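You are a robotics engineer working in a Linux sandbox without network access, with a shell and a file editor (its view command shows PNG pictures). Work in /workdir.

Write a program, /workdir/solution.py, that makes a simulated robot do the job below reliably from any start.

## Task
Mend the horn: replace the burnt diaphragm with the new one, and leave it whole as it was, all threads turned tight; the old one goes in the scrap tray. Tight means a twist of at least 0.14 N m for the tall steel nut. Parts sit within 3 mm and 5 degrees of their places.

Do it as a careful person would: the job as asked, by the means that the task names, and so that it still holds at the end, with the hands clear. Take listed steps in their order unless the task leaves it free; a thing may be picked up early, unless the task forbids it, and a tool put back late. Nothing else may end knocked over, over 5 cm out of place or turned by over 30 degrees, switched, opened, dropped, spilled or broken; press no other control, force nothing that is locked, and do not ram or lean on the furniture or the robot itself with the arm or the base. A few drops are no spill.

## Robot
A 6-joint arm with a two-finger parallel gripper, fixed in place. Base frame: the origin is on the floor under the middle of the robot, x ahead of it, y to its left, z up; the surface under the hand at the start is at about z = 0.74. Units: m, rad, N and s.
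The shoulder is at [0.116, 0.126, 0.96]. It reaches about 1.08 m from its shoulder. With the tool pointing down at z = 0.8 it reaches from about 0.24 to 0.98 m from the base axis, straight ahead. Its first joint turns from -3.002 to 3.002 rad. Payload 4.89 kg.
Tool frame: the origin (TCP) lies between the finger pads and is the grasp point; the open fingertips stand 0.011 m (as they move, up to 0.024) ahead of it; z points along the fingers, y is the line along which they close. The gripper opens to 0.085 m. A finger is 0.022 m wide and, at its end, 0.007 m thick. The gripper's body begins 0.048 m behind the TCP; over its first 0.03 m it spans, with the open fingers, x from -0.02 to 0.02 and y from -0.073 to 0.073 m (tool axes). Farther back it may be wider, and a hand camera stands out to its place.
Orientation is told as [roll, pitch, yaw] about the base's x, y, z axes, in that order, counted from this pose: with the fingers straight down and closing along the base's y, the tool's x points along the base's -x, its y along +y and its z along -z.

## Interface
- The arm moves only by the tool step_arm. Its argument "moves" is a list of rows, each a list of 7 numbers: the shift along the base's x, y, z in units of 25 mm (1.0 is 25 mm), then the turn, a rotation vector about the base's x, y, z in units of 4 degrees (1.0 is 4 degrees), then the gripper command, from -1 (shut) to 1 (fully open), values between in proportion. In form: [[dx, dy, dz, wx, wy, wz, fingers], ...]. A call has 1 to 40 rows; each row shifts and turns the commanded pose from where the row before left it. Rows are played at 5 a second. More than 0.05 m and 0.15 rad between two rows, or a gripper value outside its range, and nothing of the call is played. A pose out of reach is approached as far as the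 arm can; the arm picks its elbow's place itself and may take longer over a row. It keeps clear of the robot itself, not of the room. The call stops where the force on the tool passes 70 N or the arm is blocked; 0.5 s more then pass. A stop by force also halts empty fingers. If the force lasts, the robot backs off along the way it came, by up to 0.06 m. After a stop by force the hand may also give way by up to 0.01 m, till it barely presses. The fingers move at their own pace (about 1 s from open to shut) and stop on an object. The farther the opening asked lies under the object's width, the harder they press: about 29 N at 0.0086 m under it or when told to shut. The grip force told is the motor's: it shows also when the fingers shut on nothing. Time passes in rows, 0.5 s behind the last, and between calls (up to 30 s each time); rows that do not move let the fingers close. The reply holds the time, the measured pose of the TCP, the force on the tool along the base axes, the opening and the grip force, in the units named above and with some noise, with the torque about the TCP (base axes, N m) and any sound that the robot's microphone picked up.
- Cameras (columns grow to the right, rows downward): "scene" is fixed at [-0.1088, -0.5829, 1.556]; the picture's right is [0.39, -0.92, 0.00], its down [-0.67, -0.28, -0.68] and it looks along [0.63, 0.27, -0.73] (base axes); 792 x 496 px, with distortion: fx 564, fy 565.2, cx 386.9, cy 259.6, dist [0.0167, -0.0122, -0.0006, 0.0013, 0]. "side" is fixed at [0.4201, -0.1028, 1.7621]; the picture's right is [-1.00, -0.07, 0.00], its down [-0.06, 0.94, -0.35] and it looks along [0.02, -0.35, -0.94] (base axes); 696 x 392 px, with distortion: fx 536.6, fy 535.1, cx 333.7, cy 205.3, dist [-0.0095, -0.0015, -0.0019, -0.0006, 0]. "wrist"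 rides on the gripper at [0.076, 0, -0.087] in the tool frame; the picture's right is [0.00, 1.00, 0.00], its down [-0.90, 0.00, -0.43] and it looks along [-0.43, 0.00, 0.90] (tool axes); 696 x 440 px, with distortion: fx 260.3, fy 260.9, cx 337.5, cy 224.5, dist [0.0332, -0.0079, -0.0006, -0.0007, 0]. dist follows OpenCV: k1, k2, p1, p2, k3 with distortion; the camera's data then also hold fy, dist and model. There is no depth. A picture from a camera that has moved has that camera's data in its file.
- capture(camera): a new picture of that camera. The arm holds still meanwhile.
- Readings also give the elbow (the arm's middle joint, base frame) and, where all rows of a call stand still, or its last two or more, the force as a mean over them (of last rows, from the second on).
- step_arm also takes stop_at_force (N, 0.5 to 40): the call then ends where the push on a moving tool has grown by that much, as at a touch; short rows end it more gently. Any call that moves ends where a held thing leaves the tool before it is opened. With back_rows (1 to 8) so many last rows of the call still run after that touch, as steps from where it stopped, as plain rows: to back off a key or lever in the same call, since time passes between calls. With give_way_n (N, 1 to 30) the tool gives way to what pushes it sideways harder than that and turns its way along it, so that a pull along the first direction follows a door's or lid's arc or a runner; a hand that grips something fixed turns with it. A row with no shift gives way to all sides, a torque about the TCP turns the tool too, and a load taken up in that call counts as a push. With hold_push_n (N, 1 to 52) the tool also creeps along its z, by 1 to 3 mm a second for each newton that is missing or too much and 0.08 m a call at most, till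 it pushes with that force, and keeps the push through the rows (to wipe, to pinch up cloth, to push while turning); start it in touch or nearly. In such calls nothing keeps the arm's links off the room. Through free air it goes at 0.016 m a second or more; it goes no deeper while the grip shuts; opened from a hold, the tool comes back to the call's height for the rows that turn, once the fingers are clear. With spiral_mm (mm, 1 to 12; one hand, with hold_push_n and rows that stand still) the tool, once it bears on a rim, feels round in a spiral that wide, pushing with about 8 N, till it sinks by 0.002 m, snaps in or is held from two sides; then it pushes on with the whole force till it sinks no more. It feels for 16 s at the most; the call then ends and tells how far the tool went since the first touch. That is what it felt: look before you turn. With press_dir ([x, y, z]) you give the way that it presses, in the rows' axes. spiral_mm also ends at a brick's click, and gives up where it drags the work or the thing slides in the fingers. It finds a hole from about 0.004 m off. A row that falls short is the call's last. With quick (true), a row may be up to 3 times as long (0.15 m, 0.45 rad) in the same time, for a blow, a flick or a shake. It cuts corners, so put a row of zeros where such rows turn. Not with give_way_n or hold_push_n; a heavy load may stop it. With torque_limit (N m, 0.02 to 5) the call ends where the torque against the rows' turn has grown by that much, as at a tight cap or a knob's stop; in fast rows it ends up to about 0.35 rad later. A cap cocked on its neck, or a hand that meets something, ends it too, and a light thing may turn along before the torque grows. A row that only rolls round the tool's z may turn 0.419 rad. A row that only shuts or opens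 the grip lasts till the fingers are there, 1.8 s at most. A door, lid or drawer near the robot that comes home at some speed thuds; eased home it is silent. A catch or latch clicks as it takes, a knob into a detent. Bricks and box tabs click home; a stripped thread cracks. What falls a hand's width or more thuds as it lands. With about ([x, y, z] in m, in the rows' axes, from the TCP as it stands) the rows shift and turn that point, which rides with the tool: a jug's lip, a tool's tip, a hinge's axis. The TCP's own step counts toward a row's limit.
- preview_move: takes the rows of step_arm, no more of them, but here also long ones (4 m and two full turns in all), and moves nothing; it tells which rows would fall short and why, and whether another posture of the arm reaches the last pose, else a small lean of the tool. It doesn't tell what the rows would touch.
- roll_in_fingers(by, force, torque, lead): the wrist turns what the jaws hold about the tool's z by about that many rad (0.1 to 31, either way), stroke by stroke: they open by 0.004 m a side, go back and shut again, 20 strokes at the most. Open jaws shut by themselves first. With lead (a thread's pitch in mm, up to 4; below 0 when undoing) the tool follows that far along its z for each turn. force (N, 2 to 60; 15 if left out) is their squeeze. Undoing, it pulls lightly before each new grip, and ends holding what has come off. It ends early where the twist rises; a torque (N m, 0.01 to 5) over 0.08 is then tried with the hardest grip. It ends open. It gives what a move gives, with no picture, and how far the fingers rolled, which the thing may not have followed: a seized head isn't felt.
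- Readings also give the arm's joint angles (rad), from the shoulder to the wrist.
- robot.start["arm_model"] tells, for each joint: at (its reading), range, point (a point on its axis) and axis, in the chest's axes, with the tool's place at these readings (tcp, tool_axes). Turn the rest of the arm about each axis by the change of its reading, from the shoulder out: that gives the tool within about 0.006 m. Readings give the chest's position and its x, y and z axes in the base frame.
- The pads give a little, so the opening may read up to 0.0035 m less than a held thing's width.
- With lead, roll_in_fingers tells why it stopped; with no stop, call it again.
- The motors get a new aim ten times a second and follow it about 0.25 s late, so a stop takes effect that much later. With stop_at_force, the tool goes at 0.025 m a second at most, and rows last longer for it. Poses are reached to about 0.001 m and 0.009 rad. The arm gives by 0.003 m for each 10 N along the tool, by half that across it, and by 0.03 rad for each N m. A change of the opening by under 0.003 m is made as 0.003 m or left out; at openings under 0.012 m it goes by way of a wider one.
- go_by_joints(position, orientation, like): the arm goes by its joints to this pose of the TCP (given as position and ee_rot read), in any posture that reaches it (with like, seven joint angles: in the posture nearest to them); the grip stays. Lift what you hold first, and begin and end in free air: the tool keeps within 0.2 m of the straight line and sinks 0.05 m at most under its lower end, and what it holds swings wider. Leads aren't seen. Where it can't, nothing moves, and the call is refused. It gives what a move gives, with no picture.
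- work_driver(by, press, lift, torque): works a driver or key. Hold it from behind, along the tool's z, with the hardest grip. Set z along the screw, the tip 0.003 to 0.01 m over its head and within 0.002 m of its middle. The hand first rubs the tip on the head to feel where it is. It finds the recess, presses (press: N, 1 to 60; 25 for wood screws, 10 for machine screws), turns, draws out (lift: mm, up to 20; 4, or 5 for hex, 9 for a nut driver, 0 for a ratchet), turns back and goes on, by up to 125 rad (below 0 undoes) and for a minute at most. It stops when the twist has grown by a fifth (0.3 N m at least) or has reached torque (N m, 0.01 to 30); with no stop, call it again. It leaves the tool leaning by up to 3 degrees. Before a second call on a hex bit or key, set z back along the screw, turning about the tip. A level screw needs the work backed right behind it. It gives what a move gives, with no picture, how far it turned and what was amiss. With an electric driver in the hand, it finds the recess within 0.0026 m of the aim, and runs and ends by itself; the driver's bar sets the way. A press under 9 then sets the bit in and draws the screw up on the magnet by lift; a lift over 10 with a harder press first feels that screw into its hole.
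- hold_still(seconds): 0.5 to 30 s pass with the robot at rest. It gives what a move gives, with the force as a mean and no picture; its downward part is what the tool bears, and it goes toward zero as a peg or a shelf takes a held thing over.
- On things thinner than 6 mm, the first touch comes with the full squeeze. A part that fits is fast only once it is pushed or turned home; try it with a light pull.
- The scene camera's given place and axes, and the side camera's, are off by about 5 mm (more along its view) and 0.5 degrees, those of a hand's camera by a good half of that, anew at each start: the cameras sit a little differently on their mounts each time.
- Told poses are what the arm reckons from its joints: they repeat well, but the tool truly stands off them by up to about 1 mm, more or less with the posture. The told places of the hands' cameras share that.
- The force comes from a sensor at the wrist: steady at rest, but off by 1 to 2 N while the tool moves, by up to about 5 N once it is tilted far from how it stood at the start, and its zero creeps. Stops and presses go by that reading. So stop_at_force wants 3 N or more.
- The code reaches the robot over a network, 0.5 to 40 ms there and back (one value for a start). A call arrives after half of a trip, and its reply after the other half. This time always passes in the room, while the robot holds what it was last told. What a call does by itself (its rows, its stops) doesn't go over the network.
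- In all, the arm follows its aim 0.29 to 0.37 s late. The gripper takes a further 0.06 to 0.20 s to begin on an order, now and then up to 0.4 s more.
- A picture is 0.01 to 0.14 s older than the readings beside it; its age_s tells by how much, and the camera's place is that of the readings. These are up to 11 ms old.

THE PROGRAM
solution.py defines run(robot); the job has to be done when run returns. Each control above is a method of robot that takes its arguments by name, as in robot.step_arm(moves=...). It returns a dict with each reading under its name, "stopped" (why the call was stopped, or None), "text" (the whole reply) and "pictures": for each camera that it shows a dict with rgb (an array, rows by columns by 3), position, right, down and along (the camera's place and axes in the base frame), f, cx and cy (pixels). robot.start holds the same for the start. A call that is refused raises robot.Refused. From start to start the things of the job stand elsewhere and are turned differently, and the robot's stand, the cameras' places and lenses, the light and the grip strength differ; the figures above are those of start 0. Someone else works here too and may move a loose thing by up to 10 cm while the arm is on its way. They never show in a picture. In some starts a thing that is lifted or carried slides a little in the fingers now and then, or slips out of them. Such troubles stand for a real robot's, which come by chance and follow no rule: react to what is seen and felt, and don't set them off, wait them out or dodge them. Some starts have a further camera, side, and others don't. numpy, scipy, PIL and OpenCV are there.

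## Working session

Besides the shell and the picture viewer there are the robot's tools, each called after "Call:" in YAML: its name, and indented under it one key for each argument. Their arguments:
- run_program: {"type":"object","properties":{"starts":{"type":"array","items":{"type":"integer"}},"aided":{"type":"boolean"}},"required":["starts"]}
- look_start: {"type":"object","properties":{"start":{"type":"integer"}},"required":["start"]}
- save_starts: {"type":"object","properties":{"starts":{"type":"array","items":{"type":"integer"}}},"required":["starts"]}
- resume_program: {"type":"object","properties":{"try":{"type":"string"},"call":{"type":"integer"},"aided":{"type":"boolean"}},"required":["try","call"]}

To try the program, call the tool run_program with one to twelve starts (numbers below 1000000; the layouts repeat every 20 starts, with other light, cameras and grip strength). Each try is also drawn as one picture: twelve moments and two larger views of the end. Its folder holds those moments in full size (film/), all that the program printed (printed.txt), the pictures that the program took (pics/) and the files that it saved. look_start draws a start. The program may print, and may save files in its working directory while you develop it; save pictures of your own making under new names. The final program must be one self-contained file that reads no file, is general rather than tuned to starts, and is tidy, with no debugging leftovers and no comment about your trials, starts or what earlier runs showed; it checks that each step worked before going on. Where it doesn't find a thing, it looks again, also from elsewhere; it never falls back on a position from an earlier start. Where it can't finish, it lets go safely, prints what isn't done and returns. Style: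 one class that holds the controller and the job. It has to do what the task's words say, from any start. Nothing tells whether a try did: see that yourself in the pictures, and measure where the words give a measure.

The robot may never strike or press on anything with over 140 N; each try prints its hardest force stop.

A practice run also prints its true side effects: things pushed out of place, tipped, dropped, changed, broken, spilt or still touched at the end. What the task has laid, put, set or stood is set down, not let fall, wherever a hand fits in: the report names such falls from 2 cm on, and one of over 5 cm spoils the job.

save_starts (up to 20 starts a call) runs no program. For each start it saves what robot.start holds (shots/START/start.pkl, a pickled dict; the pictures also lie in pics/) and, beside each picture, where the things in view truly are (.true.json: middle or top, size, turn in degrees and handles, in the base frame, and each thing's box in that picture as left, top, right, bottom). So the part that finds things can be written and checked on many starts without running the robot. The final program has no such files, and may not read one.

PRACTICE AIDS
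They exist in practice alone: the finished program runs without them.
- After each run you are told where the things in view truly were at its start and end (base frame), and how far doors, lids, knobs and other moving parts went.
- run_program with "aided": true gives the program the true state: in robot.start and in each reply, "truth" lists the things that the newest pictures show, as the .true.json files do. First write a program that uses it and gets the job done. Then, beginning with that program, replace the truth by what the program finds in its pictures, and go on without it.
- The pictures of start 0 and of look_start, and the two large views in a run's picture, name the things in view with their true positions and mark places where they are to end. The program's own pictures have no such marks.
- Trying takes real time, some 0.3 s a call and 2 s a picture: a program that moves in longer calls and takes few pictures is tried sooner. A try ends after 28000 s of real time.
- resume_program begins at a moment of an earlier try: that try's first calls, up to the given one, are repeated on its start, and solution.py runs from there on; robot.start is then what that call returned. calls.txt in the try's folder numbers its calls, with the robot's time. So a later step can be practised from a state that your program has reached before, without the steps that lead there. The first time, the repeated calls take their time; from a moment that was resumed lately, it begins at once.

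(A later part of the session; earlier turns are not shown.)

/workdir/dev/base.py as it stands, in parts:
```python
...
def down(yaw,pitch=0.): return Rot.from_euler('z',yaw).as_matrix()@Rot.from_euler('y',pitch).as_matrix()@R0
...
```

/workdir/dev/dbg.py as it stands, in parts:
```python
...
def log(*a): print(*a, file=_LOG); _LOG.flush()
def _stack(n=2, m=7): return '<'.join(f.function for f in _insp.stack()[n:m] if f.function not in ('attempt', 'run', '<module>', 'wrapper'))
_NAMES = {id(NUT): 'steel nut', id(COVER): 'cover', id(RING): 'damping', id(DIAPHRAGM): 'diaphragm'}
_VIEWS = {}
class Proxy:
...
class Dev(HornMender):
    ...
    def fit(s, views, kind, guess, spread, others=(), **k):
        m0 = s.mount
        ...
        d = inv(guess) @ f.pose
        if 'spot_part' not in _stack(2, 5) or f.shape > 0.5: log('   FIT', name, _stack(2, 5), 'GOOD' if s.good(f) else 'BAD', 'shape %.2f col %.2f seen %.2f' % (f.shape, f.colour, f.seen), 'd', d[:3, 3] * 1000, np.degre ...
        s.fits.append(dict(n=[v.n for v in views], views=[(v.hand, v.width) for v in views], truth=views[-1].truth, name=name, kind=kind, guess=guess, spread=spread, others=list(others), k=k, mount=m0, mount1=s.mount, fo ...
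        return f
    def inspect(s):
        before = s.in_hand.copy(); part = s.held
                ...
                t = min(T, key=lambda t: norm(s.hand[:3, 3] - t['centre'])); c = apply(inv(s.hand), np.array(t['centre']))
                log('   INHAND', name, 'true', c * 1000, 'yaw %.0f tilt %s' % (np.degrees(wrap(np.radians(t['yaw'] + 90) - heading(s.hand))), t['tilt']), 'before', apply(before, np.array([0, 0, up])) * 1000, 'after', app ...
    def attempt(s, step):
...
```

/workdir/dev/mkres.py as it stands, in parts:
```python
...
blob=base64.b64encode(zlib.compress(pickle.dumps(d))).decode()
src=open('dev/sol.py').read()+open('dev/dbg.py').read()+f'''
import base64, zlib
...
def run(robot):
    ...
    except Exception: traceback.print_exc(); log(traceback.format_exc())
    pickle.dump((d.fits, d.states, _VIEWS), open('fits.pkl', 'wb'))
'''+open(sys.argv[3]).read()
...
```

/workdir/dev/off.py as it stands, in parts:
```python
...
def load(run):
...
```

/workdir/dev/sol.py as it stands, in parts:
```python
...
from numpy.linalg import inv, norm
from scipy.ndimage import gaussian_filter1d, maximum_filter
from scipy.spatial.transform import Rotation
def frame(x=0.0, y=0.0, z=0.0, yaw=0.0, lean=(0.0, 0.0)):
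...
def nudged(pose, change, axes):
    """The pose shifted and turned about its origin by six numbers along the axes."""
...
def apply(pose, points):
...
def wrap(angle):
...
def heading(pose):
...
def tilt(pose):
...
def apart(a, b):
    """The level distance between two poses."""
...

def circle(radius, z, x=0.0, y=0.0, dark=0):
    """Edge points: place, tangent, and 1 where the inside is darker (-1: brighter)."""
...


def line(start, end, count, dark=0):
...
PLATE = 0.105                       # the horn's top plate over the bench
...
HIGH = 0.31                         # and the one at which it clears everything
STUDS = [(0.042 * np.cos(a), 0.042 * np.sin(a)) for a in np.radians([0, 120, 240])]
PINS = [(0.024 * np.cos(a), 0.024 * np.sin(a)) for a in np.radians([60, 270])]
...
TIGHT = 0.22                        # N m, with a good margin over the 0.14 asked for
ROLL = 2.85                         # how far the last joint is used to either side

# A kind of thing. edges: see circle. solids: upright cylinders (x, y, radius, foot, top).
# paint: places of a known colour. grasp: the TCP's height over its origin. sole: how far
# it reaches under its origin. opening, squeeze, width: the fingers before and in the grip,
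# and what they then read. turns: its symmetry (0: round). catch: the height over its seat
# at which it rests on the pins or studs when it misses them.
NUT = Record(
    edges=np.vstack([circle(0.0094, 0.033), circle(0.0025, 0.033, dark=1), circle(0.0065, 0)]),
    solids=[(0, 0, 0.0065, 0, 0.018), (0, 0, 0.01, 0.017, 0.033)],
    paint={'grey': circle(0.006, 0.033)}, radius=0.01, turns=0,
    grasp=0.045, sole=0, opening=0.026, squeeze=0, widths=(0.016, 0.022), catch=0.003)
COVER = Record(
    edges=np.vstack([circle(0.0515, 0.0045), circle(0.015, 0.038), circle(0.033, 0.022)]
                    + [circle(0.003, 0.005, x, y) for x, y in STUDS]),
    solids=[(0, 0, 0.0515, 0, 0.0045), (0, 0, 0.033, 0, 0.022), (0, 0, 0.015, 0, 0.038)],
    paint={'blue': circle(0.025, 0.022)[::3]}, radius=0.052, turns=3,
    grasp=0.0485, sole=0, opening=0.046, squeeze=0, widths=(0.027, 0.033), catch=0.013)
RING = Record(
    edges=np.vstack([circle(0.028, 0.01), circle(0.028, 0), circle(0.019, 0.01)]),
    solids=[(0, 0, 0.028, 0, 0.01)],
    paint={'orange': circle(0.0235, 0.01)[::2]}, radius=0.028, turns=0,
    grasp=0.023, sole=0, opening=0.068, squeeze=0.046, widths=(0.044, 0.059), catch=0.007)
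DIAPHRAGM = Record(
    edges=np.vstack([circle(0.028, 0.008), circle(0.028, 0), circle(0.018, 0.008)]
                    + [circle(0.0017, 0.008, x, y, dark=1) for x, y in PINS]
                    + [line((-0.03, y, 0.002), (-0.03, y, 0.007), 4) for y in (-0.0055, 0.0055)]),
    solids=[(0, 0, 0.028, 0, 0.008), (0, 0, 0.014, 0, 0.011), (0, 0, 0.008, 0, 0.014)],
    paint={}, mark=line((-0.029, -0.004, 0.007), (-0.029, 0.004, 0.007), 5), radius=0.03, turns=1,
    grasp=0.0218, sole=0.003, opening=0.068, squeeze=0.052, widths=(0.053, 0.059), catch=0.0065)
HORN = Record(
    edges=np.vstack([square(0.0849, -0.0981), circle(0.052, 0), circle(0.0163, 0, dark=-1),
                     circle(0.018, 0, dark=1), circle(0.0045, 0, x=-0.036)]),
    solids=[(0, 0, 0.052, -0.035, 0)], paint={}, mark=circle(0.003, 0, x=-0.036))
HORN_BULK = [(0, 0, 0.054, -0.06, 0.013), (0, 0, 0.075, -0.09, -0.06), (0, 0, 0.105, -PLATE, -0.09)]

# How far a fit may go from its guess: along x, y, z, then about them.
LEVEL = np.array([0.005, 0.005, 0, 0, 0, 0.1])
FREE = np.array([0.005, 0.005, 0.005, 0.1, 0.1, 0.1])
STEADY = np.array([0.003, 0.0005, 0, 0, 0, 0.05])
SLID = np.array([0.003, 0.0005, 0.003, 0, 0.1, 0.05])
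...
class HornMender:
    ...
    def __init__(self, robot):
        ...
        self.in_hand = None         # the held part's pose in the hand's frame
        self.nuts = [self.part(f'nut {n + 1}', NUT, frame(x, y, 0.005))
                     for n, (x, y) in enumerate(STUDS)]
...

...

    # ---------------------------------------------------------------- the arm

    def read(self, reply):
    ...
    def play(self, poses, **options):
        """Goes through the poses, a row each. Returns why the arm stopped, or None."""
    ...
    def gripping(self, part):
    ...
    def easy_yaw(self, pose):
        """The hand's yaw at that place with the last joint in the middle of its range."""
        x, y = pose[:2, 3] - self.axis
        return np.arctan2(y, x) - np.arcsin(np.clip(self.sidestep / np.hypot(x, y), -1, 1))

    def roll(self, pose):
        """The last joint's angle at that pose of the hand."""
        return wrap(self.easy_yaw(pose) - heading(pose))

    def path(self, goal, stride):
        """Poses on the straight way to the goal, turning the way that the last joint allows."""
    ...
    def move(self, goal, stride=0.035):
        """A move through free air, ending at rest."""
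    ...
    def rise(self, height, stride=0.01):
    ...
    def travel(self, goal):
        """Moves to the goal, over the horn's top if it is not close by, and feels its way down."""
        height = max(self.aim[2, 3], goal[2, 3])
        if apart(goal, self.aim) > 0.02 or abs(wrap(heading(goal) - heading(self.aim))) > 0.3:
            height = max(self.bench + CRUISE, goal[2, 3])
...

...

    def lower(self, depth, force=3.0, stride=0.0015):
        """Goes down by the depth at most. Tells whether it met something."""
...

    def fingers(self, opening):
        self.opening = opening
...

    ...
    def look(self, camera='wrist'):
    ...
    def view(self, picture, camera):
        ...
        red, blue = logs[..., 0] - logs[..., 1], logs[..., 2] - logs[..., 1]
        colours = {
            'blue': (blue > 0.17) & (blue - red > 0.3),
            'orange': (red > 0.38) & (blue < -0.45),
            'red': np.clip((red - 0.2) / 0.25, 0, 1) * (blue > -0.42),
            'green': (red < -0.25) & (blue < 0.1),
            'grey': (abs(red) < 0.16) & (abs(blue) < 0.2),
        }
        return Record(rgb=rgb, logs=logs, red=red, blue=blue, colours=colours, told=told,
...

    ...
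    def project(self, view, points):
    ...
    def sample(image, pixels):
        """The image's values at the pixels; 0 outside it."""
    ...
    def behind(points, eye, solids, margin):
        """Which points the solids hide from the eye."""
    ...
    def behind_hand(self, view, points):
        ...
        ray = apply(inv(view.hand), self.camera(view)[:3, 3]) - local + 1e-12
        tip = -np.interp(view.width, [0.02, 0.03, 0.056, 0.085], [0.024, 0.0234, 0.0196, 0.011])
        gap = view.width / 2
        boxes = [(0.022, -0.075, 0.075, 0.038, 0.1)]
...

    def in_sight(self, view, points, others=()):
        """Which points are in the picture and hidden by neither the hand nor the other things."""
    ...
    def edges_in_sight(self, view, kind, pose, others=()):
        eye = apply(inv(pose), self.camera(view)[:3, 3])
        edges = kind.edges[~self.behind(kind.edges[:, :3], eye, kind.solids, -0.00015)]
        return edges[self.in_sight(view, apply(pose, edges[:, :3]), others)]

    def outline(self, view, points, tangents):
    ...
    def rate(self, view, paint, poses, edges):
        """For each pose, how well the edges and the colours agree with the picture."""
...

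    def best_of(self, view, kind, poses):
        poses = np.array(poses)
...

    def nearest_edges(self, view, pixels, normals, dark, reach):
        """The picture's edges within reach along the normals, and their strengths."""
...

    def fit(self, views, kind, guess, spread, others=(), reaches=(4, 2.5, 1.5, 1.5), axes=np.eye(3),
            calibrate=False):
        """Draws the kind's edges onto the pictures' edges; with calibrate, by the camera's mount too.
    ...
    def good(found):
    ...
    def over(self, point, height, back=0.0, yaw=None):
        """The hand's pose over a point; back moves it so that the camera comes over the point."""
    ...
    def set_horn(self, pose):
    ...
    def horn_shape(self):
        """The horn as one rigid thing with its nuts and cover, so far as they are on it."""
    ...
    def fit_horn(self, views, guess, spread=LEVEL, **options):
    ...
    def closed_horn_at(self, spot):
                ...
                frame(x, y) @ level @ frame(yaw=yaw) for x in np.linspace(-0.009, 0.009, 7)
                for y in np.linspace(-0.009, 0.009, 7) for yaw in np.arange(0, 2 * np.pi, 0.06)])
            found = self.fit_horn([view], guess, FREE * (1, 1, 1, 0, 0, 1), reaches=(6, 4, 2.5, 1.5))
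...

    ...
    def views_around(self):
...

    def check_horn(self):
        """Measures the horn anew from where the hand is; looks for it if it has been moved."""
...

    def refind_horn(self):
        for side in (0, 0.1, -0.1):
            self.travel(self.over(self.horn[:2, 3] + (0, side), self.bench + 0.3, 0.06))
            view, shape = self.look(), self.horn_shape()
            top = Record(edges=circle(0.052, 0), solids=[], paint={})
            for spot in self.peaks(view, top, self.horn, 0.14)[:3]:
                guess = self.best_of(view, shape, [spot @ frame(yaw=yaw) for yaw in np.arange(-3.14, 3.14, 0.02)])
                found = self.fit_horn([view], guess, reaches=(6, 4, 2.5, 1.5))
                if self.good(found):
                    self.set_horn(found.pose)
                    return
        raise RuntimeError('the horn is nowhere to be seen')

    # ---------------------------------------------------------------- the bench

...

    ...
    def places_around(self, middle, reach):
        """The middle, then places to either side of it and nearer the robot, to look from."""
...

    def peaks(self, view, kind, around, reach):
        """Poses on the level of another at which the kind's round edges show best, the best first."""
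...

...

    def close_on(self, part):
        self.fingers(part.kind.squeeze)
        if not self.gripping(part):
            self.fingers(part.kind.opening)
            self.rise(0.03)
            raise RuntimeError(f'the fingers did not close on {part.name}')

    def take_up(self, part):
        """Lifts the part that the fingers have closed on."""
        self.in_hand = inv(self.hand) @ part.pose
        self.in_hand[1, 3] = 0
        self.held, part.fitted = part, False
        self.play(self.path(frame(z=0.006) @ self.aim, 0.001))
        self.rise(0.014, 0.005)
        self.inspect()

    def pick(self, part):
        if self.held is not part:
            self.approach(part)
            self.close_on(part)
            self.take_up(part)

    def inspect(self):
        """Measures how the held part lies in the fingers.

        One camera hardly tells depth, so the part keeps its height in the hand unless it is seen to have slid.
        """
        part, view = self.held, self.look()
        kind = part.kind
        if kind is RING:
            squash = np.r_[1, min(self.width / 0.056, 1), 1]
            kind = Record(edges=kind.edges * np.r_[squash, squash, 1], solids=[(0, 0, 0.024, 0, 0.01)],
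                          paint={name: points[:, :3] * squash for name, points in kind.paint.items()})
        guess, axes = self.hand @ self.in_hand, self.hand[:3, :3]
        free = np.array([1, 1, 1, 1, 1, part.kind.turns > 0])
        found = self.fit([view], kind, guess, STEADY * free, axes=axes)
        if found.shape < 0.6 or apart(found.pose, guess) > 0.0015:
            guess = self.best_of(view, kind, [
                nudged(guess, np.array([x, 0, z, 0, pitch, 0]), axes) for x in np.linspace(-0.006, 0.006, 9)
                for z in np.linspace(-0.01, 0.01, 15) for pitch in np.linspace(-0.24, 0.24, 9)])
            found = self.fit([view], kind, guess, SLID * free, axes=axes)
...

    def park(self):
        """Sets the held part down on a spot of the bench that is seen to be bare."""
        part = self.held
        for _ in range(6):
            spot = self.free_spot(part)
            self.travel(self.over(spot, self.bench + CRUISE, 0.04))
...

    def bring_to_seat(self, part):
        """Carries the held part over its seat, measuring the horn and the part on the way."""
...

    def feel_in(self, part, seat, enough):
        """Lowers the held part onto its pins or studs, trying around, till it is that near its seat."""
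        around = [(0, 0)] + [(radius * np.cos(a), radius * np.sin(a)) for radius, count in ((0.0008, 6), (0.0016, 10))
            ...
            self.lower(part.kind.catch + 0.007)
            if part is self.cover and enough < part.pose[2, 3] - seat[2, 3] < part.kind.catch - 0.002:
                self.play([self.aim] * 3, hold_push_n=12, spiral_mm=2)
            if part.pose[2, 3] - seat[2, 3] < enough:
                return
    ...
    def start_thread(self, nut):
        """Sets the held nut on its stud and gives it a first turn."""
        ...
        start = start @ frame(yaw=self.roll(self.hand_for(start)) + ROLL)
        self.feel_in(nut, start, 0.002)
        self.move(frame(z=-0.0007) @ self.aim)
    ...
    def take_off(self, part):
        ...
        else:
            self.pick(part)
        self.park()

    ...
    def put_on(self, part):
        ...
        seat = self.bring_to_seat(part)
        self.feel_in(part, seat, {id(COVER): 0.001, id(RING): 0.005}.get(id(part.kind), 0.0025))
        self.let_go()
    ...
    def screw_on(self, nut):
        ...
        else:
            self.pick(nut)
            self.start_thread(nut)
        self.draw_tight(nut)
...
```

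```bash
cd /workdir && python - <<'EOF'
s=open('dev/sol.py').read()
def rep(a,b,count=1):
    global s
    assert s.count(a)>=1,a
    assert count!=1 or s.count(a)==1,(s.count(a),a)
    s=s.replace(a,b)
def between(a,b,new):
    global s
    i=s.index(a); j=s.index(b,i); s=s[:i]+new+s[j:]

rep("from scipy.ndimage import gaussian_filter1d, maximum_filter","from scipy.ndimage import gaussian_filter1d")
rep('''def circle(radius''','''def angle_between(a, b):
    return Rotation.from_matrix(a[:3, :3].T @ b[:3, :3]).magnitude()


def fingertip(width):
    """How far the fingertips stand ahead of the TCP at that opening."""
    return np.interp(width, [0.02, 0.03, 0.056, 0.085], [0.024, 0.0234, 0.0196, 0.011])


def circle(radius''')
rep("tip = -np.interp(view.width, [0.02, 0.03, 0.056, 0.085], [0.024, 0.0234, 0.0196, 0.011])\n        gap = view.width / 2","tip, gap = -fingertip(view.width), view.width / 2")
rep("ROLL = 2.85 ","WRIST = np.array([0, 0, 0.242])     # the middle of the wrist in the hand's frame\nROLL = 2.85 ")
between("# A kind of thing.","HORN = Record(",'''# A kind of thing. edges: see circle. solids: upright cylinders (x, y, radius, foot, top).
# paint: places of a known colour. core: the radius of its patch of colour, and middle: that
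# patch's height over its origin. turns: its symmetry (0: round). rests: the pitches at which
# it can lie, with the middle's height then. grasp: the TCP's height over its origin. opening,
# squeeze, widths: the fingers before and in the grip, and what they then may read. catch: the
# height over its seat at which it rests on the pins or studs when it misses them. play: how
# far over its seat it may seem to be when it is home.
NUT = Record(
    edges=np.vstack([circle(0.0095, 0.033), circle(0.0095, 0.019), circle(0.006, 0),
                     circle(0.0025, 0.033, dark=1), circle(0.0028, 0, dark=1)]),
    solids=[(0, 0, 0.006, 0, 0.02), (0, 0, 0.0095, 0.019, 0.033)],
    paint={'steel': circle(0.006, 0.033)}, radius=0.01, core=0.011, middle=0.02, turns=0,
    rests=[(0, 0.02), (np.pi / 2, 0.00925), (-np.pi / 2, 0.00925), (np.pi, 0.013)],
    grasp=0.045, opening=0.026, squeeze=0, widths=(0.016, 0.022), catch=0.003, play=0.002)
COVER = Record(
    edges=np.vstack([circle(0.0515, 0.0045), circle(0.015, 0.038), circle(0.033, 0.022)]
                    + [circle(0.003, 0.005, x, y) for x, y in STUDS]),
    solids=[(0, 0, 0.0515, 0, 0.0045), (0, 0, 0.033, 0, 0.022), (0, 0, 0.015, 0, 0.038)],
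    paint={'blue': circle(0.025, 0.022)[::3]}, radius=0.052, core=0.05, middle=0.008, turns=3,
    rests=[(0, 0.008)],
    grasp=0.0485, opening=0.046, squeeze=0, widths=(0.027, 0.033), catch=0.013, play=0.001)
RING = Record(
    edges=np.vstack([circle(0.028, 0.01), circle(0.028, 0), circle(0.019, 0.01), circle(0.019, 0)]),
    solids=[(0, 0, 0.028, 0, 0.01)],
    paint={'orange': circle(0.0235, 0.005)[::2]}, radius=0.028, core=0.038, middle=0.005, turns=0,
    rests=[(0, 0.005)],
    grasp=0.023, opening=0.068, squeeze=0.046, widths=(0.044, 0.059), catch=0.007, play=0.005)
DIAPHRAGM = Record(
    edges=np.vstack([circle(0.028, 0.008), circle(0.028, 0), circle(0.018, 0.008), circle(0.018, 0)]
                    + [circle(0.0017, z, x, y, dark=1) for x, y in PINS for z in (0, 0.008)]
                    + [line((-0.03, y, 0.002), (-0.03, y, 0.007), 4) for y in (-0.0055, 0.0055)]),
    solids=[(0, 0, 0.028, 0, 0.008), (0, 0, 0.014, 0, 0.011), (0, 0, 0.008, 0, 0.014)],
    paint={}, mark=line((-0.029, -0.004, 0.007), (-0.029, 0.004, 0.007), 5),
    radius=0.03, core=0.018, middle=0.008, turns=1, rests=[(0, 0.011), (np.pi, 0.007)],
    grasp=0.0218, opening=0.068, squeeze=0.052, widths=(0.053, 0.059), catch=0.0065, play=0.0025)
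''')
rep("HORN_BULK = [(0, 0, 0.054, -0.06, 0.013), (0, 0, 0.075, -0.09, -0.06), (0, 0, 0.105, -PLATE, -0.09)]\n",
'''# The height of the horn's square flare over the bench, by the distance from its axis.
FLARE = ([0.02, 0.04, 0.05, 0.06, 0.07, 0.085, 0.088], [0.07, 0.033, 0.023, 0.017, 0.011, 0.006, 0])
''')
between("        self.nuts = [self.part(","    # ---------------------------------------------------------------- the arm",'''        self.askew = False          # whether it is held otherwise than it needs to be for fitting
        self.foiled = []            # poses of the hand at which a grasp has failed
        self.nuts = [self.part(f'nut {n + 1}', NUT, 'steel', frame(x, y, 0.005))
                     for n, (x, y) in enumerate(STUDS)]
        self.cover = self.part('the cover', COVER, 'blue', frame())
        self.ring = self.part('the damping ring', RING, 'orange', frame(z=0.008))
        self.burnt = self.part('the burnt diaphragm', DIAPHRAGM, 'dark', frame())
        self.spare = self.part('the new diaphragm', DIAPHRAGM, 'steel', frame(), fitted=False)
        self.parts = [*self.nuts, self.cover, self.ring, self.burnt, self.spare]

    @staticmethod
    def part(name, kind, colour, seat, fitted=True):
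        return Record(name=name, kind=kind, colour=colour, seat=seat, fitted=fitted, pose=None, lost=not fitted)

''')
rep("        x, y = pose[:2, 3] - self.axis\n","        x, y = apply(pose, WRIST)[:2] - self.axis\n")
rep('''        return wrap(self.easy_yaw(pose) - heading(pose))
''','''        x, y, _ = frame(yaw=self.easy_yaw(pose))[:3, 1] @ pose[:3, :3]
        return np.arctan2(-x, y)
''')
rep("abs(wrap(heading(goal) - heading(self.aim))) > 0.3:","angle_between(goal, self.aim) > 0.3:")
between("    def lower(self, depth","    def fingers(self",'''    def feel(self, goal, force=3.0, stride=0.0015):
        """Goes toward the goal till it meets something. Tells whether it did."""
        aim = self.aim
        if 'force' not in (self.play(self.path(goal, stride), stop_at_force=force) or ''):
            return False
        way = (goal - aim)[:3, 3]
        self.aim = frame(*way * ((self.hand - aim)[:3, 3] @ way) / (way @ way)) @ aim
        return True

    def lower(self, depth, force=3.0, stride=0.0015):
        return self.feel(frame(z=-depth) @ self.aim, force, stride)

''')
rep('''            'green': (red < -0.25) & (blue < 0.1),
            'grey': (abs(red) < 0.16) & (abs(blue) < 0.2),
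''','''            'steel': np.exp(-((blue - red) / 0.22) ** 2 - ((blue + red) / 0.4) ** 2) * np.clip(light / 1.5 + 1, 0, 1),
            'dark': np.clip(-light - 0.3, 0, 1),
''')
rep('''        colours = {
''','''        light = logs[..., 1] - np.median(logs[..., 1])
        colours = {
''')
rep('''        edges = kind.edges[~self.behind(kind.edges[:, :3], eye, kind.solids, -0.00015)]
        return edges[self.in_sight(view, apply(pose, edges[:, :3]), others)]
''','''        edges, off_axis = [kind.edges], np.hypot(*eye[:2]) + 1e-9
        for _, _, radius, foot, top in kind.solids * (kind is NUT):
            for angle in np.arctan2(eye[1], eye[0]) + np.arccos(min(radius / off_axis, 1)) * np.array([-1, 1]):
                x, y = radius * np.cos(angle), radius * np.sin(angle)
                edges.append(line((x, y, foot), (x, y, top), int(700 * (top - foot) * off_axis / norm(eye)) + 2)[1:-1])
        edges = np.vstack(edges)
        edges = edges[~self.behind(edges[:, :3], eye, kind.solids, -0.00015)]
        return edges[self.in_sight(view, apply(pose, edges[:, :3]), others)]
''')
between("    def best_of(self","    def nearest_edges",'''    def best_of(self, view, kind, poses, most=999):
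        """Which of the like poses agrees best with the picture, going by so many edge points at most."""
        poses = np.array(poses)
        edges = self.edges_in_sight(view, kind, poses[len(poses) // 2])
        if len(edges) < 10:
            return Record(pose=poses[len(poses) // 2], score=0.0)
        paint = {**kind.paint, 'red': kind.mark} if hasattr(kind, 'mark') else kind.paint
        shape, colour = self.rate(view, paint, poses, edges[::len(edges) // most + 1])
        scores = shape * (0.5 + colour)
        return Record(pose=poses[scores.argmax()], score=scores.max())

''')
rep("for y in np.linspace(-0.009, 0.009, 7) for yaw in np.arange(0, 2 * np.pi, 0.06)])","for y in np.linspace(-0.009, 0.009, 7) for yaw in np.arange(0, 2 * np.pi, 0.06)]).pose")
between("    def refind_horn(self","    # ---------------------------------------------------------------- the bench",'''    def refind_horn(self):
        for point in self.places_around(self.horn[:3, 3], 0.12):
            views = self.views_over(point, self.bench + HIGH)
            for spot in self.colour_spots(views, 'dark', 0.1, point, 0.2)[:2]:
                guesses = [self.best_of(view, self.horn_shape(), [
                    frame(spot[0] + x, spot[1] + y, self.horn[2, 3], yaw) for x in np.linspace(-0.02, 0.02, 11)
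                    for y in np.linspace(-0.02, 0.02, 11) for yaw in np.arange(-3.14, 3.14, 0.06)], 120) for view in views]
                found = self.fit_horn(views, max(guesses, key=lambda guess: guess.score).pose, reaches=(6, 4, 2.5, 1.5))
                if self.good(found):
                    self.set_horn(found.pose)
                    return
        raise RuntimeError('the horn is nowhere to be seen')

''')
rep('''    def check_horn(self):''','''    def views_over(self, point, height):
        self.travel(self.over(point, height))
        return self.views_around()

    def check_horn(self):''')
between("    def peaks(self","    def close_on(self",'''    def colour_spots(self, views, colour, core, middle, reach, others=()):
        """Places on the bench or the horn that are a patch of the colour in every view that shows them."""
        patches = []
        for view in views:
            size = core * view.focus[0] / (view.told[2, 3] - self.bench)
            image = view.colours[colour].astype(np.float32)
            patches.append(cv2.GaussianBlur(image, (0, 0), 0.5 * size) - cv2.GaussianBlur(image, (0, 0), 1.5 * size))
        points, scores = [], []
        for level in np.arange(0.008, 0.15, 0.008):
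            grid = self.grid(np.r_[middle[:2], self.bench + level], reach, 0.003)
            values = np.stack([self.sample(patch, self.project(view, grid)) for view, patch in zip(views, patches)], -1)
            keep = ((values > 0.02).sum(-1) > 1) & (norm(grid[..., :2] - self.horn[:2, 3], axis=-1) < (0.44 if level < 0.05 else 0.09))
            points.append(grid[keep])
            scores.append(values[keep])
        points, scores = np.vstack(points), np.vstack(scores)
        seen = np.stack([self.in_sight(view, points, others) for view in views], -1)
        scores = np.where(seen, scores, 1).min(1) * (seen.sum(1) > 1) * (1 + seen.all(1) / 2)
        spots = []
        while len(spots) < 6 and scores.max(initial=0) > 0.02:
            spots.append(points[scores.argmax()])
            scores[norm((points - spots[-1]) * (1, 1, 0.3), axis=1) < 1.5 * core] = 0
        return spots

    def measure(self, views, part, guess, spread=LEVEL, **options):
        """The fit of the part near the guess."""
        on_horn = guess[2, 3] > self.horn[2, 3] - 0.01
        others = [(kind, pose) for kind, pose in self.others(part)
                  if apart(pose, guess) > kind.solids[0][2] or pose[2, 3] > guess[2, 3] + 0.004]
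        others = [thing for thing in others if not (on_horn and thing[0] is HORN)]
        if not part.kind.turns and abs(guess[2, 2]) > 0.99:
            spread = spread * (1, 1, 1, 1, 1, 0)
        found = self.fit(views, part.kind, guess, spread, others, **options)
        if part.kind.turns and found.shape > 0.35:
            yaws = np.linspace(-np.pi, np.pi, 209) / part.kind.turns
            turned = max((self.best_of(view, part.kind, [found.pose @ frame(yaw=yaw) for yaw in yaws]) for view in views),
                         key=lambda one: one.score)
            again = self.fit(views, part.kind, turned.pose, spread, others, reaches=(2.5, 1.5, 1.5))
            found = max(found, again, key=lambda one: one.shape)
        return found

    def measure_anyhow(self, views, part, spot):
        """The best fit of the part with its middle near the spot, whichever way it is turned."""
        kind, guesses = part.kind, []
        pixel = (views[0].told[2, 3] - spot[2]) / views[0].focus[0]
        for pitch in np.linspace(0, np.pi, 9)[:5 if kind is RING else 9]:
            count = round(16 * np.sin(pitch)) + 1
            shifts = self.grid(0, 0.003 + kind.core / (4 if count > 1 else 2), max(1.3 * pixel, kind.core / 16)).reshape(-1, 3)
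            for yaw in np.arange(count) * 2 * np.pi / count:
                poses = np.tile(frame(*spot, yaw, (0, pitch)) @ frame(z=-kind.middle), (len(shifts), 1, 1))
                poses[:, :3, 3] += shifts
                bests = [self.best_of(view, kind, poses, 48) for view in views]
                score = sum(best.score for best in bests) + 1e-9
                guesses.append(Record(pose=poses[0].copy(), score=score * (1.15 if pitch == 0 else 1)))
                guesses[-1].pose[:3, 3] += sum(best.score * (best.pose - poses[0])[:3, 3] for best in bests) / score
        guesses.sort(key=lambda guess: -guess.score)
        return max((self.measure(views, part, guess.pose, LOOSE, reaches=(4, 2.5, 1.5, 1.5)) for guess in guesses[:4]),
                   key=lambda found: found.shape)

    @staticmethod
    def middle(kind, pose):
        return apply(pose, np.array([0, 0, kind.middle]))

    def sightings(self, part, point, height, reach):
        """Looks at the point from all around. Returns the fits of the part there, the best first."""
        views = self.views_over(point, height)
        known = [(other.kind, other.pose) for other in self.parts if other.kind is part.kind and not other.lost]
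        spots = self.colour_spots(views, part.colour, part.kind.core, point, reach, known)
        fits = []
        for spot in spots:
            found = self.measure_anyhow(views, part, spot)
            if self.good(found) and all(norm(self.middle(part.kind, found.pose) - self.middle(*thing)) > 0.014 for thing in known):
                fits.append(found)
                if found.shape > 0.65:
                    break
        return sorted(fits, key=lambda found: -found.shape)

    def at_rest(self, kind, pose):
        """The pose, set right if it is nearly one in which the kind rests on a level top."""
        middle = self.middle(kind, pose)
        for pitch, height in kind.rests:
            if abs(tilt(pose) - pitch) < 0.002 / kind.radius:
                if abs(middle[2] - self.bench - height) < 0.0025:
                    middle[2] = self.bench + height
                turn = (pitch - tilt(pose)) * frame(yaw=np.arctan2(pose[1, 2], pose[0, 2]))[:3, 1]
                pose = nudged(pose, np.r_[0, 0, 0, turn], np.eye(3))
                return frame(*middle - self.middle(kind, pose)) @ pose
        return pose

    def search(self, part):
        """Looks for a part that is not where it was thought to be: from high up, then from close by."""
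        part.lost = True
        self.fingers(0.085)
        for point in self.places_around((self.horn if part.pose is None else part.pose)[:3, 3], 0.22):
            for found in self.sightings(part, point, self.bench + HIGH, 0.3)[:2]:
                spot = self.middle(part.kind, found.pose)
                height = max(spot[2] + 0.06, (self.bench + 0.175) * (apart(found.pose, self.horn) < 0.17))
                for close in self.sightings(part, spot, height, 0.012)[:1]:
                    part.pose, part.lost = self.at_rest(part.kind, close.pose), False
                    return
        raise RuntimeError(f'{part.name} is nowhere to be seen')

    # ---------------------------------------------------------------- handling parts

    def overlap(self, hand, part, opening):
        """How deep the hand at that pose, with a margin around it, reaches into the bench and the other things."""
        gap, tip = opening / 2, -fingertip(opening)
        balls = [(-0.076, 0, 0.087, 0.042), (0, 0, 0.1, 0.05), (0, 0, 0.16, 0.055), (*WRIST, 0.1)]
        for side in (-1, 1):
            balls += [(x, side * (gap + y), tip, 0.001) for x in (-0.011, 0.011) for y in (0, 0.007)]
            balls += [(0, side * (gap + y), tip + z, radius)
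                      for y, z, radius in ((0.003, 0.008, 0.006), (0.004, 0.019, 0.013), (0.01, 0.04, 0.02), (0.015, 0.075, 0.03))]
        points, radii = apply(hand, np.array(balls)[:, :3]), np.array(balls)[:, 3]
        local = apply(inv(self.horn), points)
        gaps = [local[:, 2] + PLATE - np.interp(abs(local[:, :2]).max(1), *FLARE)]
        for kind, pose in self.others(part):
            x, y, z = apply(inv(pose), points).T
            for cx, cy, radius, foot, top in kind.solids:
                out, up = np.hypot(x - cx, y - cy) - radius, np.maximum(foot - z, z - top)
                gaps.append(np.hypot(np.maximum(out, 0), np.maximum(up, 0)) + np.minimum(np.maximum(out, up), 0))
        return np.maximum(radii - np.min(gaps, 0), 0).sum()

    def strain(self, hand, part):
        """What speaks against the hand at that pose: its wrist, a lean toward the back of the bench, things in its way."""
        roll, wrist = abs(self.roll(hand)), norm(apply(hand, WRIST)[:2] - self.axis)
        outward = hand[:2, 2] @ hand[:2, 3] / norm(hand[:2, 3])
        return (0.3 * roll + 9 * (roll > ROLL) + 9 * (not 0.27 < wrist < 0.88) + 4 * max(outward, 0)
                + 500 * self.overlap(hand, part, part.kind.opening)
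                + 200 * self.overlap(hand @ frame(z=0.03), part, max(part.kind.opening, 0.06))
                + sum(4 * (apart(hand, other) < 0.03) * max(1 - angle_between(hand, other) / 0.6, 0) for other in self.foiled))

    @staticmethod
    def resting(kind, in_hand):
        """The most upright way to set down a part that is held so: its pose over the origin with the hand's yaw 0.

        The hand can pitch farther with its camera up than with it down.
        """
        slant = np.arctan2(in_hand[0, 2], in_hand[2, 2])
        pitch, height = min(kind.rests, key=lambda rest: abs(rest[0]) + 9 * (not -0.7 < wrap(rest[0] - slant) < 1.1))
        return frame(z=height, lean=(0, pitch)) @ frame(z=-kind.middle, yaw=heading(frame(lean=(0, -slant)) @ in_hand))

    def square_grasps(self, part, pose):
        """The hand's poses along the part's axis."""
        if part.kind is DIAPHRAGM:
            yaws = [0, np.pi]
            pose = pose @ frame(z=0.008, lean=(np.pi, 0)) if tilt(pose) > np.pi / 2 else pose
        elif part.kind is RING and pose[2, 3] > self.horn[2, 3] - 0.01:
            yaws = heading(self.horn) - heading(pose) + np.array([0, np.pi])
        else:
            yaws = np.arange(0, 2 * np.pi, np.pi / (1.5 if part.kind is COVER else 12))
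        return [pose @ frame(z=part.kind.grasp, yaw=yaw) for yaw in yaws if tilt(pose) < 1.1]

    @staticmethod
    def slanted_grasps(pose):
        """The hand's poses with its fingertips on a nut's head, at any slant to its axis."""
        hands, head = [], apply(pose, np.array([0, 0, 0.024]))
        for lean, count in ((0, 1), (0.3, 8), (0.6, 16), (0.95, 16)):
            for bearing in np.arctan2(pose[1, 2], pose[0, 2]) + np.arange(count) * 2 * np.pi / count:
                back = frame(yaw=bearing, lean=(0, lean))[:3, 2]
                across = np.cross(pose[:3, 2], back)
                for side in (-1, 1) * int(norm(across) > 0.25):
                    hand, y = frame(*head), side * across / norm(across)
                    hand[:3, :3] = np.c_[np.cross(y, back), y, back]
                    hands.append(hand @ frame(x=0.003 * np.sign(hand[2, 0].round(2)), z=0.02))
        return hands

    def best_grasp(self, part, pose):
        """The hand's pose for the part at that pose, and its cost. Those from which it can be stood up are preferred."""
        def cost(hand):
            in_hand = inv(hand) @ pose
            seated = self.horn @ inv(in_hand)
            return (self.strain(hand, part) + 1.5 * tilt(self.resting(part.kind, in_hand)) + 2 * (tilt(in_hand) > 0.1)
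                    + tilt(hand) / 2 + (part is self.spare) * abs(self.roll(seated)))
        hands = self.square_grasps(part, pose)
        if part.kind is NUT and not part.fitted:
            hands += self.slanted_grasps(pose)
        if not hands:
            raise RuntimeError(f'{part.name} lies so that the fingers cannot take it')
        return min((Record(hand=hand, cost=cost(hand)) for hand in hands), key=lambda grasp: grasp.cost)

    def approach(self, part):
        """Brings the open fingers around the part, going by a last close look."""
        for _ in range(4):
            if part.lost:
                self.search(part)
            grasp = inv(part.pose) @ self.best_grasp(part, part.pose).hand
            self.foiled.append(part.pose @ grasp)
            self.opening = max(part.kind.opening, 0.06)
            self.travel(part.pose @ grasp @ frame(z=0.03))
            self.foiled.pop()
            self.fingers(self.opening)
            found = self.measure([self.look()], part, part.pose, reaches=(8, 5, 2.5, 1.5, 1.5))
            if self.good(found):
                before, part.pose = part.pose, found.pose
                if apart(before, part.pose) < 0.004 and angle_between(before, part.pose) < 0.2:
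                    break
            elif part.fitted:
                self.refind_horn()
            else:
                part.lost = True
        else:
            raise RuntimeError(f'{part.name} could not be made out from close by')
        goal = part.pose @ grasp
        self.opening = part.kind.opening
        self.move(goal @ frame(z=0.028))
        if self.feel(goal, 4, 0.004) and norm((self.hand - goal)[:3, 3]) > 0.002:
            self.back_off(part, f'the fingers met something on their way to {part.name}')

    def back_off(self, part, reason):
        self.foiled.append(self.aim)
        self.held = None
        self.fingers(part.kind.opening)
        self.move(self.aim @ frame(z=0.03), 0.01)
        raise RuntimeError(reason)

''')
between("    def close_on(self","    def park(self",'''    def close_on(self, part):
        self.fingers(part.kind.squeeze)
        if not self.gripping(part):
            part.lost = not part.fitted
            self.back_off(part, f'the fingers did not close on {part.name}')

    def take_up(self, part):
        """Lifts the part that the fingers have closed on, unless it turns out to be fast."""
        self.in_hand = inv(self.hand) @ part.pose
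        self.in_hand[1, 3] = 0
        self.held, part.fitted, aim = part, False, self.aim
        if self.feel(aim @ frame(z=0.008), 10, 0.001):
            part.fitted = norm((aim @ self.in_hand - self.horn @ part.seat)[:3, 3]) < 0.008
            part.lost = not part.fitted
            self.move(aim)
            self.back_off(part, f'{part.name} does not come away')
        self.move(aim @ frame(z=0.02), 0.005)
        self.inspect()

    def pick(self, part):
        if self.held is not part:
            self.approach(part)
            self.close_on(part)
            self.take_up(part)

    def pick_square(self, part):
        """Picks the part up as it needs to be held for fitting. Where that fails, it is stood up and taken anew."""
        for _ in range(5):
            self.pick(part)
            if not self.askew:
                return
            self.park()
        raise RuntimeError(f'{part.name} cannot be stood up')

    def inspect(self):
        """Measures how the held part lies in the fingers.

        One camera hardly tells depth, so the part keeps its height in the hand unless it is seen to have slid.
        """
        part, view = self.held, self.look()
        kind = part.kind
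        if kind is RING:
            squash = np.r_[1, min(self.width / 0.056, 1), 1]
            kind = Record(edges=kind.edges * np.r_[squash, squash, 1], solids=[(0, 0, 0.028 * squash[1], 0, 0.01)],
                          paint={name: points[:, :3] * squash for name, points in kind.paint.items()})
            self.in_hand = self.in_hand @ frame(yaw=-heading(self.in_hand))
        guess, axes = self.hand @ self.in_hand, self.hand[:3, :3]
        free = np.array([1, 1, 1, 1, 1, part.kind.turns > 0])
        found = self.fit([view], kind, guess, STEADY * free, axes=axes)
        if found.shape < 0.6 or apart(found.pose, guess) > 0.0015:
            guess = self.best_of(view, kind, [
                nudged(guess, np.array([x, 0, z, 0, pitch, 0]), axes) for x in np.linspace(-0.006, 0.006, 9)
                for z in np.linspace(-0.01, 0.01, 15) for pitch in np.linspace(-0.24, 0.24, 9)]).pose
            slid = self.fit([view], kind, guess, SLID * free, axes=axes)
            found = slid if slid.shape > found.shape + 0.03 else found
        if self.good(found):
            part.pose = found.pose
            self.in_hand = inv(self.hand) @ found.pose
        off_axis = max(norm(apply(self.in_hand, np.array([0, 0, z]))[:2]) for z in (0, 0.03))
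        self.askew = not self.good(found) or tilt(self.in_hand) > 0.3 or (part.kind is NUT and off_axis > 0.002)

    def hand_for(self, pose):
        """The hand's pose that brings the held part to that pose."""
        return pose @ inv(self.in_hand)

    def let_go(self):
        part, self.held = self.held, None
        self.fingers(part.kind.opening)
        self.rise(0.03)

    def set_down(self, point):
        """Sets the held part down on the level top at the point, as upright as may be, and sees that it stays."""
        part = self.held
        rest = self.resting(part.kind, self.in_hand)

        def cost(pose):
            return self.strain(self.hand_for(pose), part) + (self.best_grasp(part, pose).cost if tilt(pose) > 0.1 else 0)
        pose = min((frame(*point, self.easy_yaw(frame(*point)) + k * np.pi / 6) @ rest for k in range(12)), key=cost)
        self.travel(frame(z=0.018) @ self.hand_for(pose))
        self.inspect()
        self.move(frame(z=0.012) @ self.hand_for(pose), 0.003)
        if not self.lower(0.022):
            raise RuntimeError(f'{part.name} met nothing to stand on')
        pose[:2, 3] = part.pose[:2, 3]
        self.let_go()
        self.fingers(max(part.kind.opening, 0.06))
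        found = self.measure([self.look()], part, pose)
        part.pose, part.lost = (found.pose, False) if self.good(found) else (pose, True)
        if part.lost:
            raise RuntimeError(f'{part.name} does not stand where it was set down')

''')
rep('''        self.inspect()
        return self.horn @ seat
''','''        self.inspect()
        if self.askew:
            raise RuntimeError(f'{part.name} has slid in the fingers')
        return self.horn @ seat
''')
rep("def feel_in(self, part, seat, enough):","def feel_in(self, part, seat):")
rep("trying around, till it is that near its seat.","trying around, till it is home.")
rep("if part is self.cover and enough <","if part is self.cover and COVER.play <")
rep("seat[2, 3] < enough:","seat[2, 3] < part.kind.play:")
rep("self.feel_in(nut, start, 0.002)","self.feel_in(nut, start)")
rep("self.feel_in(part, seat, {id(COVER): 0.001, id(RING): 0.005}.get(id(part.kind), 0.0025))","self.feel_in(part, seat)")
rep('''        self.pick(part)
        seat = self.bring_to_seat(part)''','''        self.pick_square(part)
        seat = self.bring_to_seat(part)''')
rep('''            self.pick(nut)
            self.start_thread(nut)''','''            self.pick_square(nut)
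            self.start_thread(nut)''')
rep("STEADY = np.array(","LOOSE = np.array([0.005, 0.005, 0.01, 0.3, 0.3, 0.3])\nSTEADY = np.array(")
rep('''        for _ in range(6):
            try:''','''        for _ in range(10):
            try:''')
open('dev/sol.py','w').write(s)
d=open('dev/dbg.py').read()
d=d.replace("'spot_part' not in _stack(2, 5) or f.shape > 0.5","'measure_anyhow' not in _stack(2, 6)")
d=d.replace("    def inspect(s):","""    def measure_anyhow(s, views, part, spot):
        f = super().measure_anyhow(views, part, spot); name = _NAMES[id(part.kind)]; c = s.middle(part.kind, f.pose)
        T = [t for t in views[-1].truth if name in t['name'] and 'centre' in t]; t = min(T, key=lambda t: norm(c - t['centre'])) if T else None
        log('   ANY', part.name, 'spot', (spot * 1000).round(), 'GOOD' if s.good(f) else 'BAD', 'shape %.2f col %.2f seen %.2f' % (f.shape, f.colour, f.seen), 'at', c * 1000, 'tilt %.0f' % np.degrees(tilt(f.pose)), 'true', t and (t['centre'], t['tilt']))
        return f
    def sightings(s, part, point, height, reach):
        n = s.robot.n; state = pickle.dumps((s.mount, s.bench, s.horn, [(p.pose, p.fitted, p.lost) for p in s.parts]))
        r = super().sightings(part, point, height, reach)
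        _SIGHTS.append(dict(n=[k for k in _VIEWS if k > n], part=[p is part for p in s.parts].index(True), point=point, height=height, reach=reach, state=state))
        return r
    def inspect(s):""").replace("_VIEWS = {}","_VIEWS = {}; _SIGHTS = []").replace("""    pickle.dump((d.fits, d.states, _VIEWS), open('fits.pkl', 'wb'))""","""    save(d)
def save(d):
    pickle.dump((d.fits, d.states, _VIEWS), open('fits.pkl', 'wb')); pickle.dump(_SIGHTS, open('sights.pkl', 'wb'))""").replace("np.degrees(tilt(s.in_hand))))","np.degrees(tilt(s.in_hand))), 'ASKEW' if s.askew else '')")
open('dev/dbg.py','w').write(d)
r=open('dev/mkres.py').read().replace("    pickle.dump((d.fits, d.states, _VIEWS), open('fits.pkl', 'wb'))","    save(d)")
open('dev/mkres.py','w').write(r)
EOF
grep -n "sole\|'grey'\|'green'\|locate\|two_views\|grasp_pose\|clearance" dev/sol.py
cat > dev/t10.py <<'EOF'
# replay stored single-part fits with the present models
import sys; sys.path.insert(0,'dev')
from off import *
from collections import defaultdict
K={'steel nut':(NUT,.0165),'cover':(COVER,.019),'diaphragm':(DIAPHRAGM,.006),'damping':(RING,.005)}
R=defaultdict(list)
for run in sys.argv[1:]:
    m,fits,view,state,views=load(run)
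    for f in fits:
        if f['name']=='horn body' or 'search' in f['stack'] or len(f['n'])!=1 or not m.good(f['found']) or not f['truth']: continue
        if f['name']=='damping' and 'inspect' in f['stack']: continue
        kind,up=K[f['name']]; v=view(f['n'][0]); m.mount=f['mount']
        g=m.fit([v],kind,f['guess'],f['spread'],f['others'],**f['k'])
        T=[t for t in f['truth'] if f['name'] in t['name'] and 'centre' in t]
        c=apply(g.pose,np.array([0,0,up])); c0=apply(f['found'].pose,np.array([0,0,up])); t=min(T,key=lambda t:norm(c-t['centre']))
        if t['tilt']>10: continue
        A=v.hand[:3,:3]
        R[f['name'],f['stack'].split('<')[1 if 'measure' in f['stack'] else 0],'SLID' if f['spread'][2] else '', 'horn' if c[2]>.84 else 'bench'].append([f['found'].shape,g.shape,g.colour,g.seen,*((c0-t['centre'])@A*1000),*((c-t['centre'])@A*1000)])
for k,r in sorted(R.items()):
    r=np.array(r); print(k,len(r),'shape old %.2f/%.2f new %.2f/%.2f col %.2f/%.2f seen %.2f'%(r[:,0].mean(),r[:,0].min(),r[:,1].mean(),r[:,1].min(),r[:,2].mean(),r[:,2].min(),r[:,3].min()),'old',r[:,4:7].mean(0),r[:,4:7].std(0),'new',r[:,7:].mean(0),r[:,7:].std(0))
EOF
python dev/t10.py 018_start{6,7,8,10,11,12,13,14,15,16,17} 017_start{0,2,3,5,9}
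```

```text
('cover', 'approach', '', 'bench') 30 shape old 0.76/0.72 new 0.76/0.72 col 1.00/0.94 seen 0.92 old [ 0.49 -0.04  0.36] [0.55 0.49 0.38] new [ 0.49 -0.04  0.36] [0.55 0.49 0.38]
('cover', 'approach', '', 'horn') 32 shape old 0.70/0.66 new 0.70/0.66 col 0.98/0.90 seen 0.92 old [0.27 0.11 0.33] [0.58 0.46 0.38] new [0.27 0.11 0.33] [0.58 0.46 0.38]
('cover', 'inspect', '', 'bench') 31 shape old 0.76/0.68 new 0.76/0.68 col 0.93/0.82 seen 0.69 old [ 0.66 -0.12  0.31] [0.53 0.42 0.38] new [ 0.66 -0.12  0.31] [0.53 0.42 0.38]
('cover', 'inspect', '', 'horn') 50 shape old 0.70/0.57 new 0.70/0.57 col 0.90/0.72 seen 0.69 old [0.24 0.17 0.08] [0.74 0.48 1.  ] new [0.24 0.17 0.08] [0.74 0.48 1.  ]
('cover', 'inspect', 'SLID', 'horn') 2 shape old 0.64/0.61 new 0.64/0.61 col 0.91/0.90 seen 0.71 old [-1.96  0.35 -2.  ] [2.57 0.04 1.  ] new [-1.96  0.35 -2.  ] [2.57 0.04 1.  ]
('cover', 'put_on', '', 'horn') 30 shape old 0.71/0.67 new 0.71/0.67 col 0.97/0.86 seen 0.94 old [ 0.38 -0.1   0.36] [0.49 0.51 0.38] new [ 0.38 -0.1   0.36] [0.49 0.51 0.38]
('cover', 'set_down', '', 'bench') 32 shape old 0.76/0.72 new 0.76/0.72 col 1.00/0.96 seen 0.92 old [ 0.6  -0.08  0.33] [0.5  0.42 0.38] new [ 0.6  -0.08  0.33] [0.5  0.42 0.38]
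('damping', 'approach', '', 'bench') 16 shape old 0.84/0.79 new 0.84/0.79 col 1.00/1.00 seen 0.62 old [ 0.3  -0.22  0.37] [0.5  0.37 0.35] new [ 0.3  -0.22  0.37] [0.5  0.37 0.35]
('damping', 'approach', '', 'horn') 16 shape old 0.84/0.81 new 0.84/0.81 col 1.00/1.00 seen 0.62 old [0.33 0.09 0.33] [0.47 0.54 0.38] new [0.33 0.09 0.33] [0.47 0.54 0.38]
('damping', 'put_on', '', 'horn') 14 shape old 0.82/0.79 new 0.82/0.79 col 1.00/1.00 seen 0.62 old [0.36 0.17 0.39] [0.47 0.4  0.37] new [0.36 0.17 0.39] [0.47 0.4  0.37]
('damping', 'set_down', '', 'bench') 15 shape old 0.84/0.81 new 0.84/0.81 col 1.00/1.00 seen 0.62 old [ 0.3  -0.22  0.36] [0.51 0.37 0.38] new [ 0.3  -0.22  0.36] [0.51 0.37 0.38]
('diaphragm', 'approach', '', 'bench') 30 shape old 0.81/0.78 new 0.81/0.78 col 1.00/1.00 seen 0.61 old [-0.08 -0.2   1.04] [0.46 0.59 0.39] new [-0.08 -0.2   1.04] [0.46 0.59 0.39]
('diaphragm', 'approach', '', 'horn') 32 shape old 0.73/0.67 new 0.73/0.67 col 1.00/1.00 seen 0.61 old [ 0.5  -0.14  0.33] [0.4  0.6  0.38] new [ 0.5  -0.14  0.33] [0.4  0.6  0.38]
('diaphragm', 'inspect', '', 'bench') 30 shape old 0.71/0.52 new 0.71/0.52 col 1.00/1.00 seen 0.59 old [ 0.25 -0.06  0.43] [0.63 0.53 0.75] new [ 0.25 -0.06  0.43] [0.63 0.53 0.75]
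('diaphragm', 'inspect', '', 'horn') 36 shape old 0.71/0.58 new 0.71/0.58 col 1.00/1.00 seen 0.59 old [ 0.35 -0.1   0.59] [0.59 0.54 0.7 ] new [ 0.35 -0.1   0.59] [0.59 0.54 0.7 ]
('diaphragm', 'inspect', 'SLID', 'bench') 5 shape old 0.74/0.72 new 0.74/0.72 col 1.00/1.00 seen 0.60 old [0.13 0.04 0.5 ] [0.58 0.51 0.53] new [0.13 0.04 0.5 ] [0.58 0.51 0.53]
('diaphragm', 'inspect', 'SLID', 'horn') 2 shape old 0.71/0.69 new 0.71/0.69 col 1.00/1.00 seen 0.60 old [0.26 0.26 1.06] [0.23 0.43 0.5 ] new [0.26 0.26 1.06] [0.23 0.43 0.5 ]
('diaphragm', 'put_on', '', 'horn') 30 shape old 0.71/0.66 new 0.71/0.66 col 1.00/1.00 seen 0.61 old [ 0.49 -0.    0.36] [0.5  0.42 0.38] new [ 0.49 -0.    0.36] [0.5  0.42 0.38]
('diaphragm', 'set_down', '', 'bench') 32 shape old 0.80/0.70 new 0.80/0.70 col 1.00/1.00 seen 0.61 old [ 0.49 -0.01  0.33] [0.64 0.46 0.38] new [ 0.49 -0.01  0.33] [0.64 0.46 0.38]
('steel nut', 'approach', '', 'bench') 45 shape old 0.70/0.60 new 0.67/0.58 col 0.62/0.50 seen 0.73 old [0.64 0.12 0.84] [0.58 0.54 0.4 ] new [0.44 0.05 0.84] [0.58 0.53 0.4 ]
('steel nut', 'approach', '', 'horn') 91 shape old 0.81/0.71 new 0.77/0.58 col 0.61/0.50 seen 0.51 old [ 0.6  -0.    0.91] [0.55 0.6  0.42] new [ 0.4  -0.07  0.91] [0.53 0.59 0.42]
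('steel nut', 'inspect', '', 'bench') 93 shape old 0.76/0.63 new 0.62/0.54 col 0.47/0.37 seen 0.61 old [ 0.51 -0.05  0.49] [0.51 0.44 0.65] new [ 0.35 -0.14  0.49] [0.49 0.42 0.65]
('steel nut', 'inspect', '', 'horn') 97 shape old 0.73/0.59 new 0.65/0.51 col 0.32/0.04 seen 0.61 old [ 0.08 -0.05  0.6 ] [0.93 0.61 0.83] new [-0.08 -0.03  0.6 ] [0.92 0.57 0.83]
('steel nut', 'inspect', 'SLID', 'bench') 7 shape old 0.79/0.74 new 0.66/0.62 col 0.51/0.42 seen 0.62 old [ 1.8  -0.35 -0.84] [0.26 0.27 0.29] new [ 1.29 -0.47 -0.55] [0.24 0.35 0.28]
('steel nut', 'inspect', 'SLID', 'horn') 5 shape old 0.72/0.61 new 0.62/0.50 col 0.32/0.21 seen 0.68 old [ 0.43 -0.19 -0.07] [1.51 0.72 1.79] new [ 0.33 -0.11 -0.24] [1.34 0.72 1.47]
('steel nut', 'set_down', '', 'bench') 48 shape old 0.71/0.65 new 0.68/0.61 col 0.62/0.50 seen 0.72 old [0.59 0.09 0.83] [0.51 0.53 0.38] new [0.4  0.05 0.83] [0.52 0.54 0.38]
```

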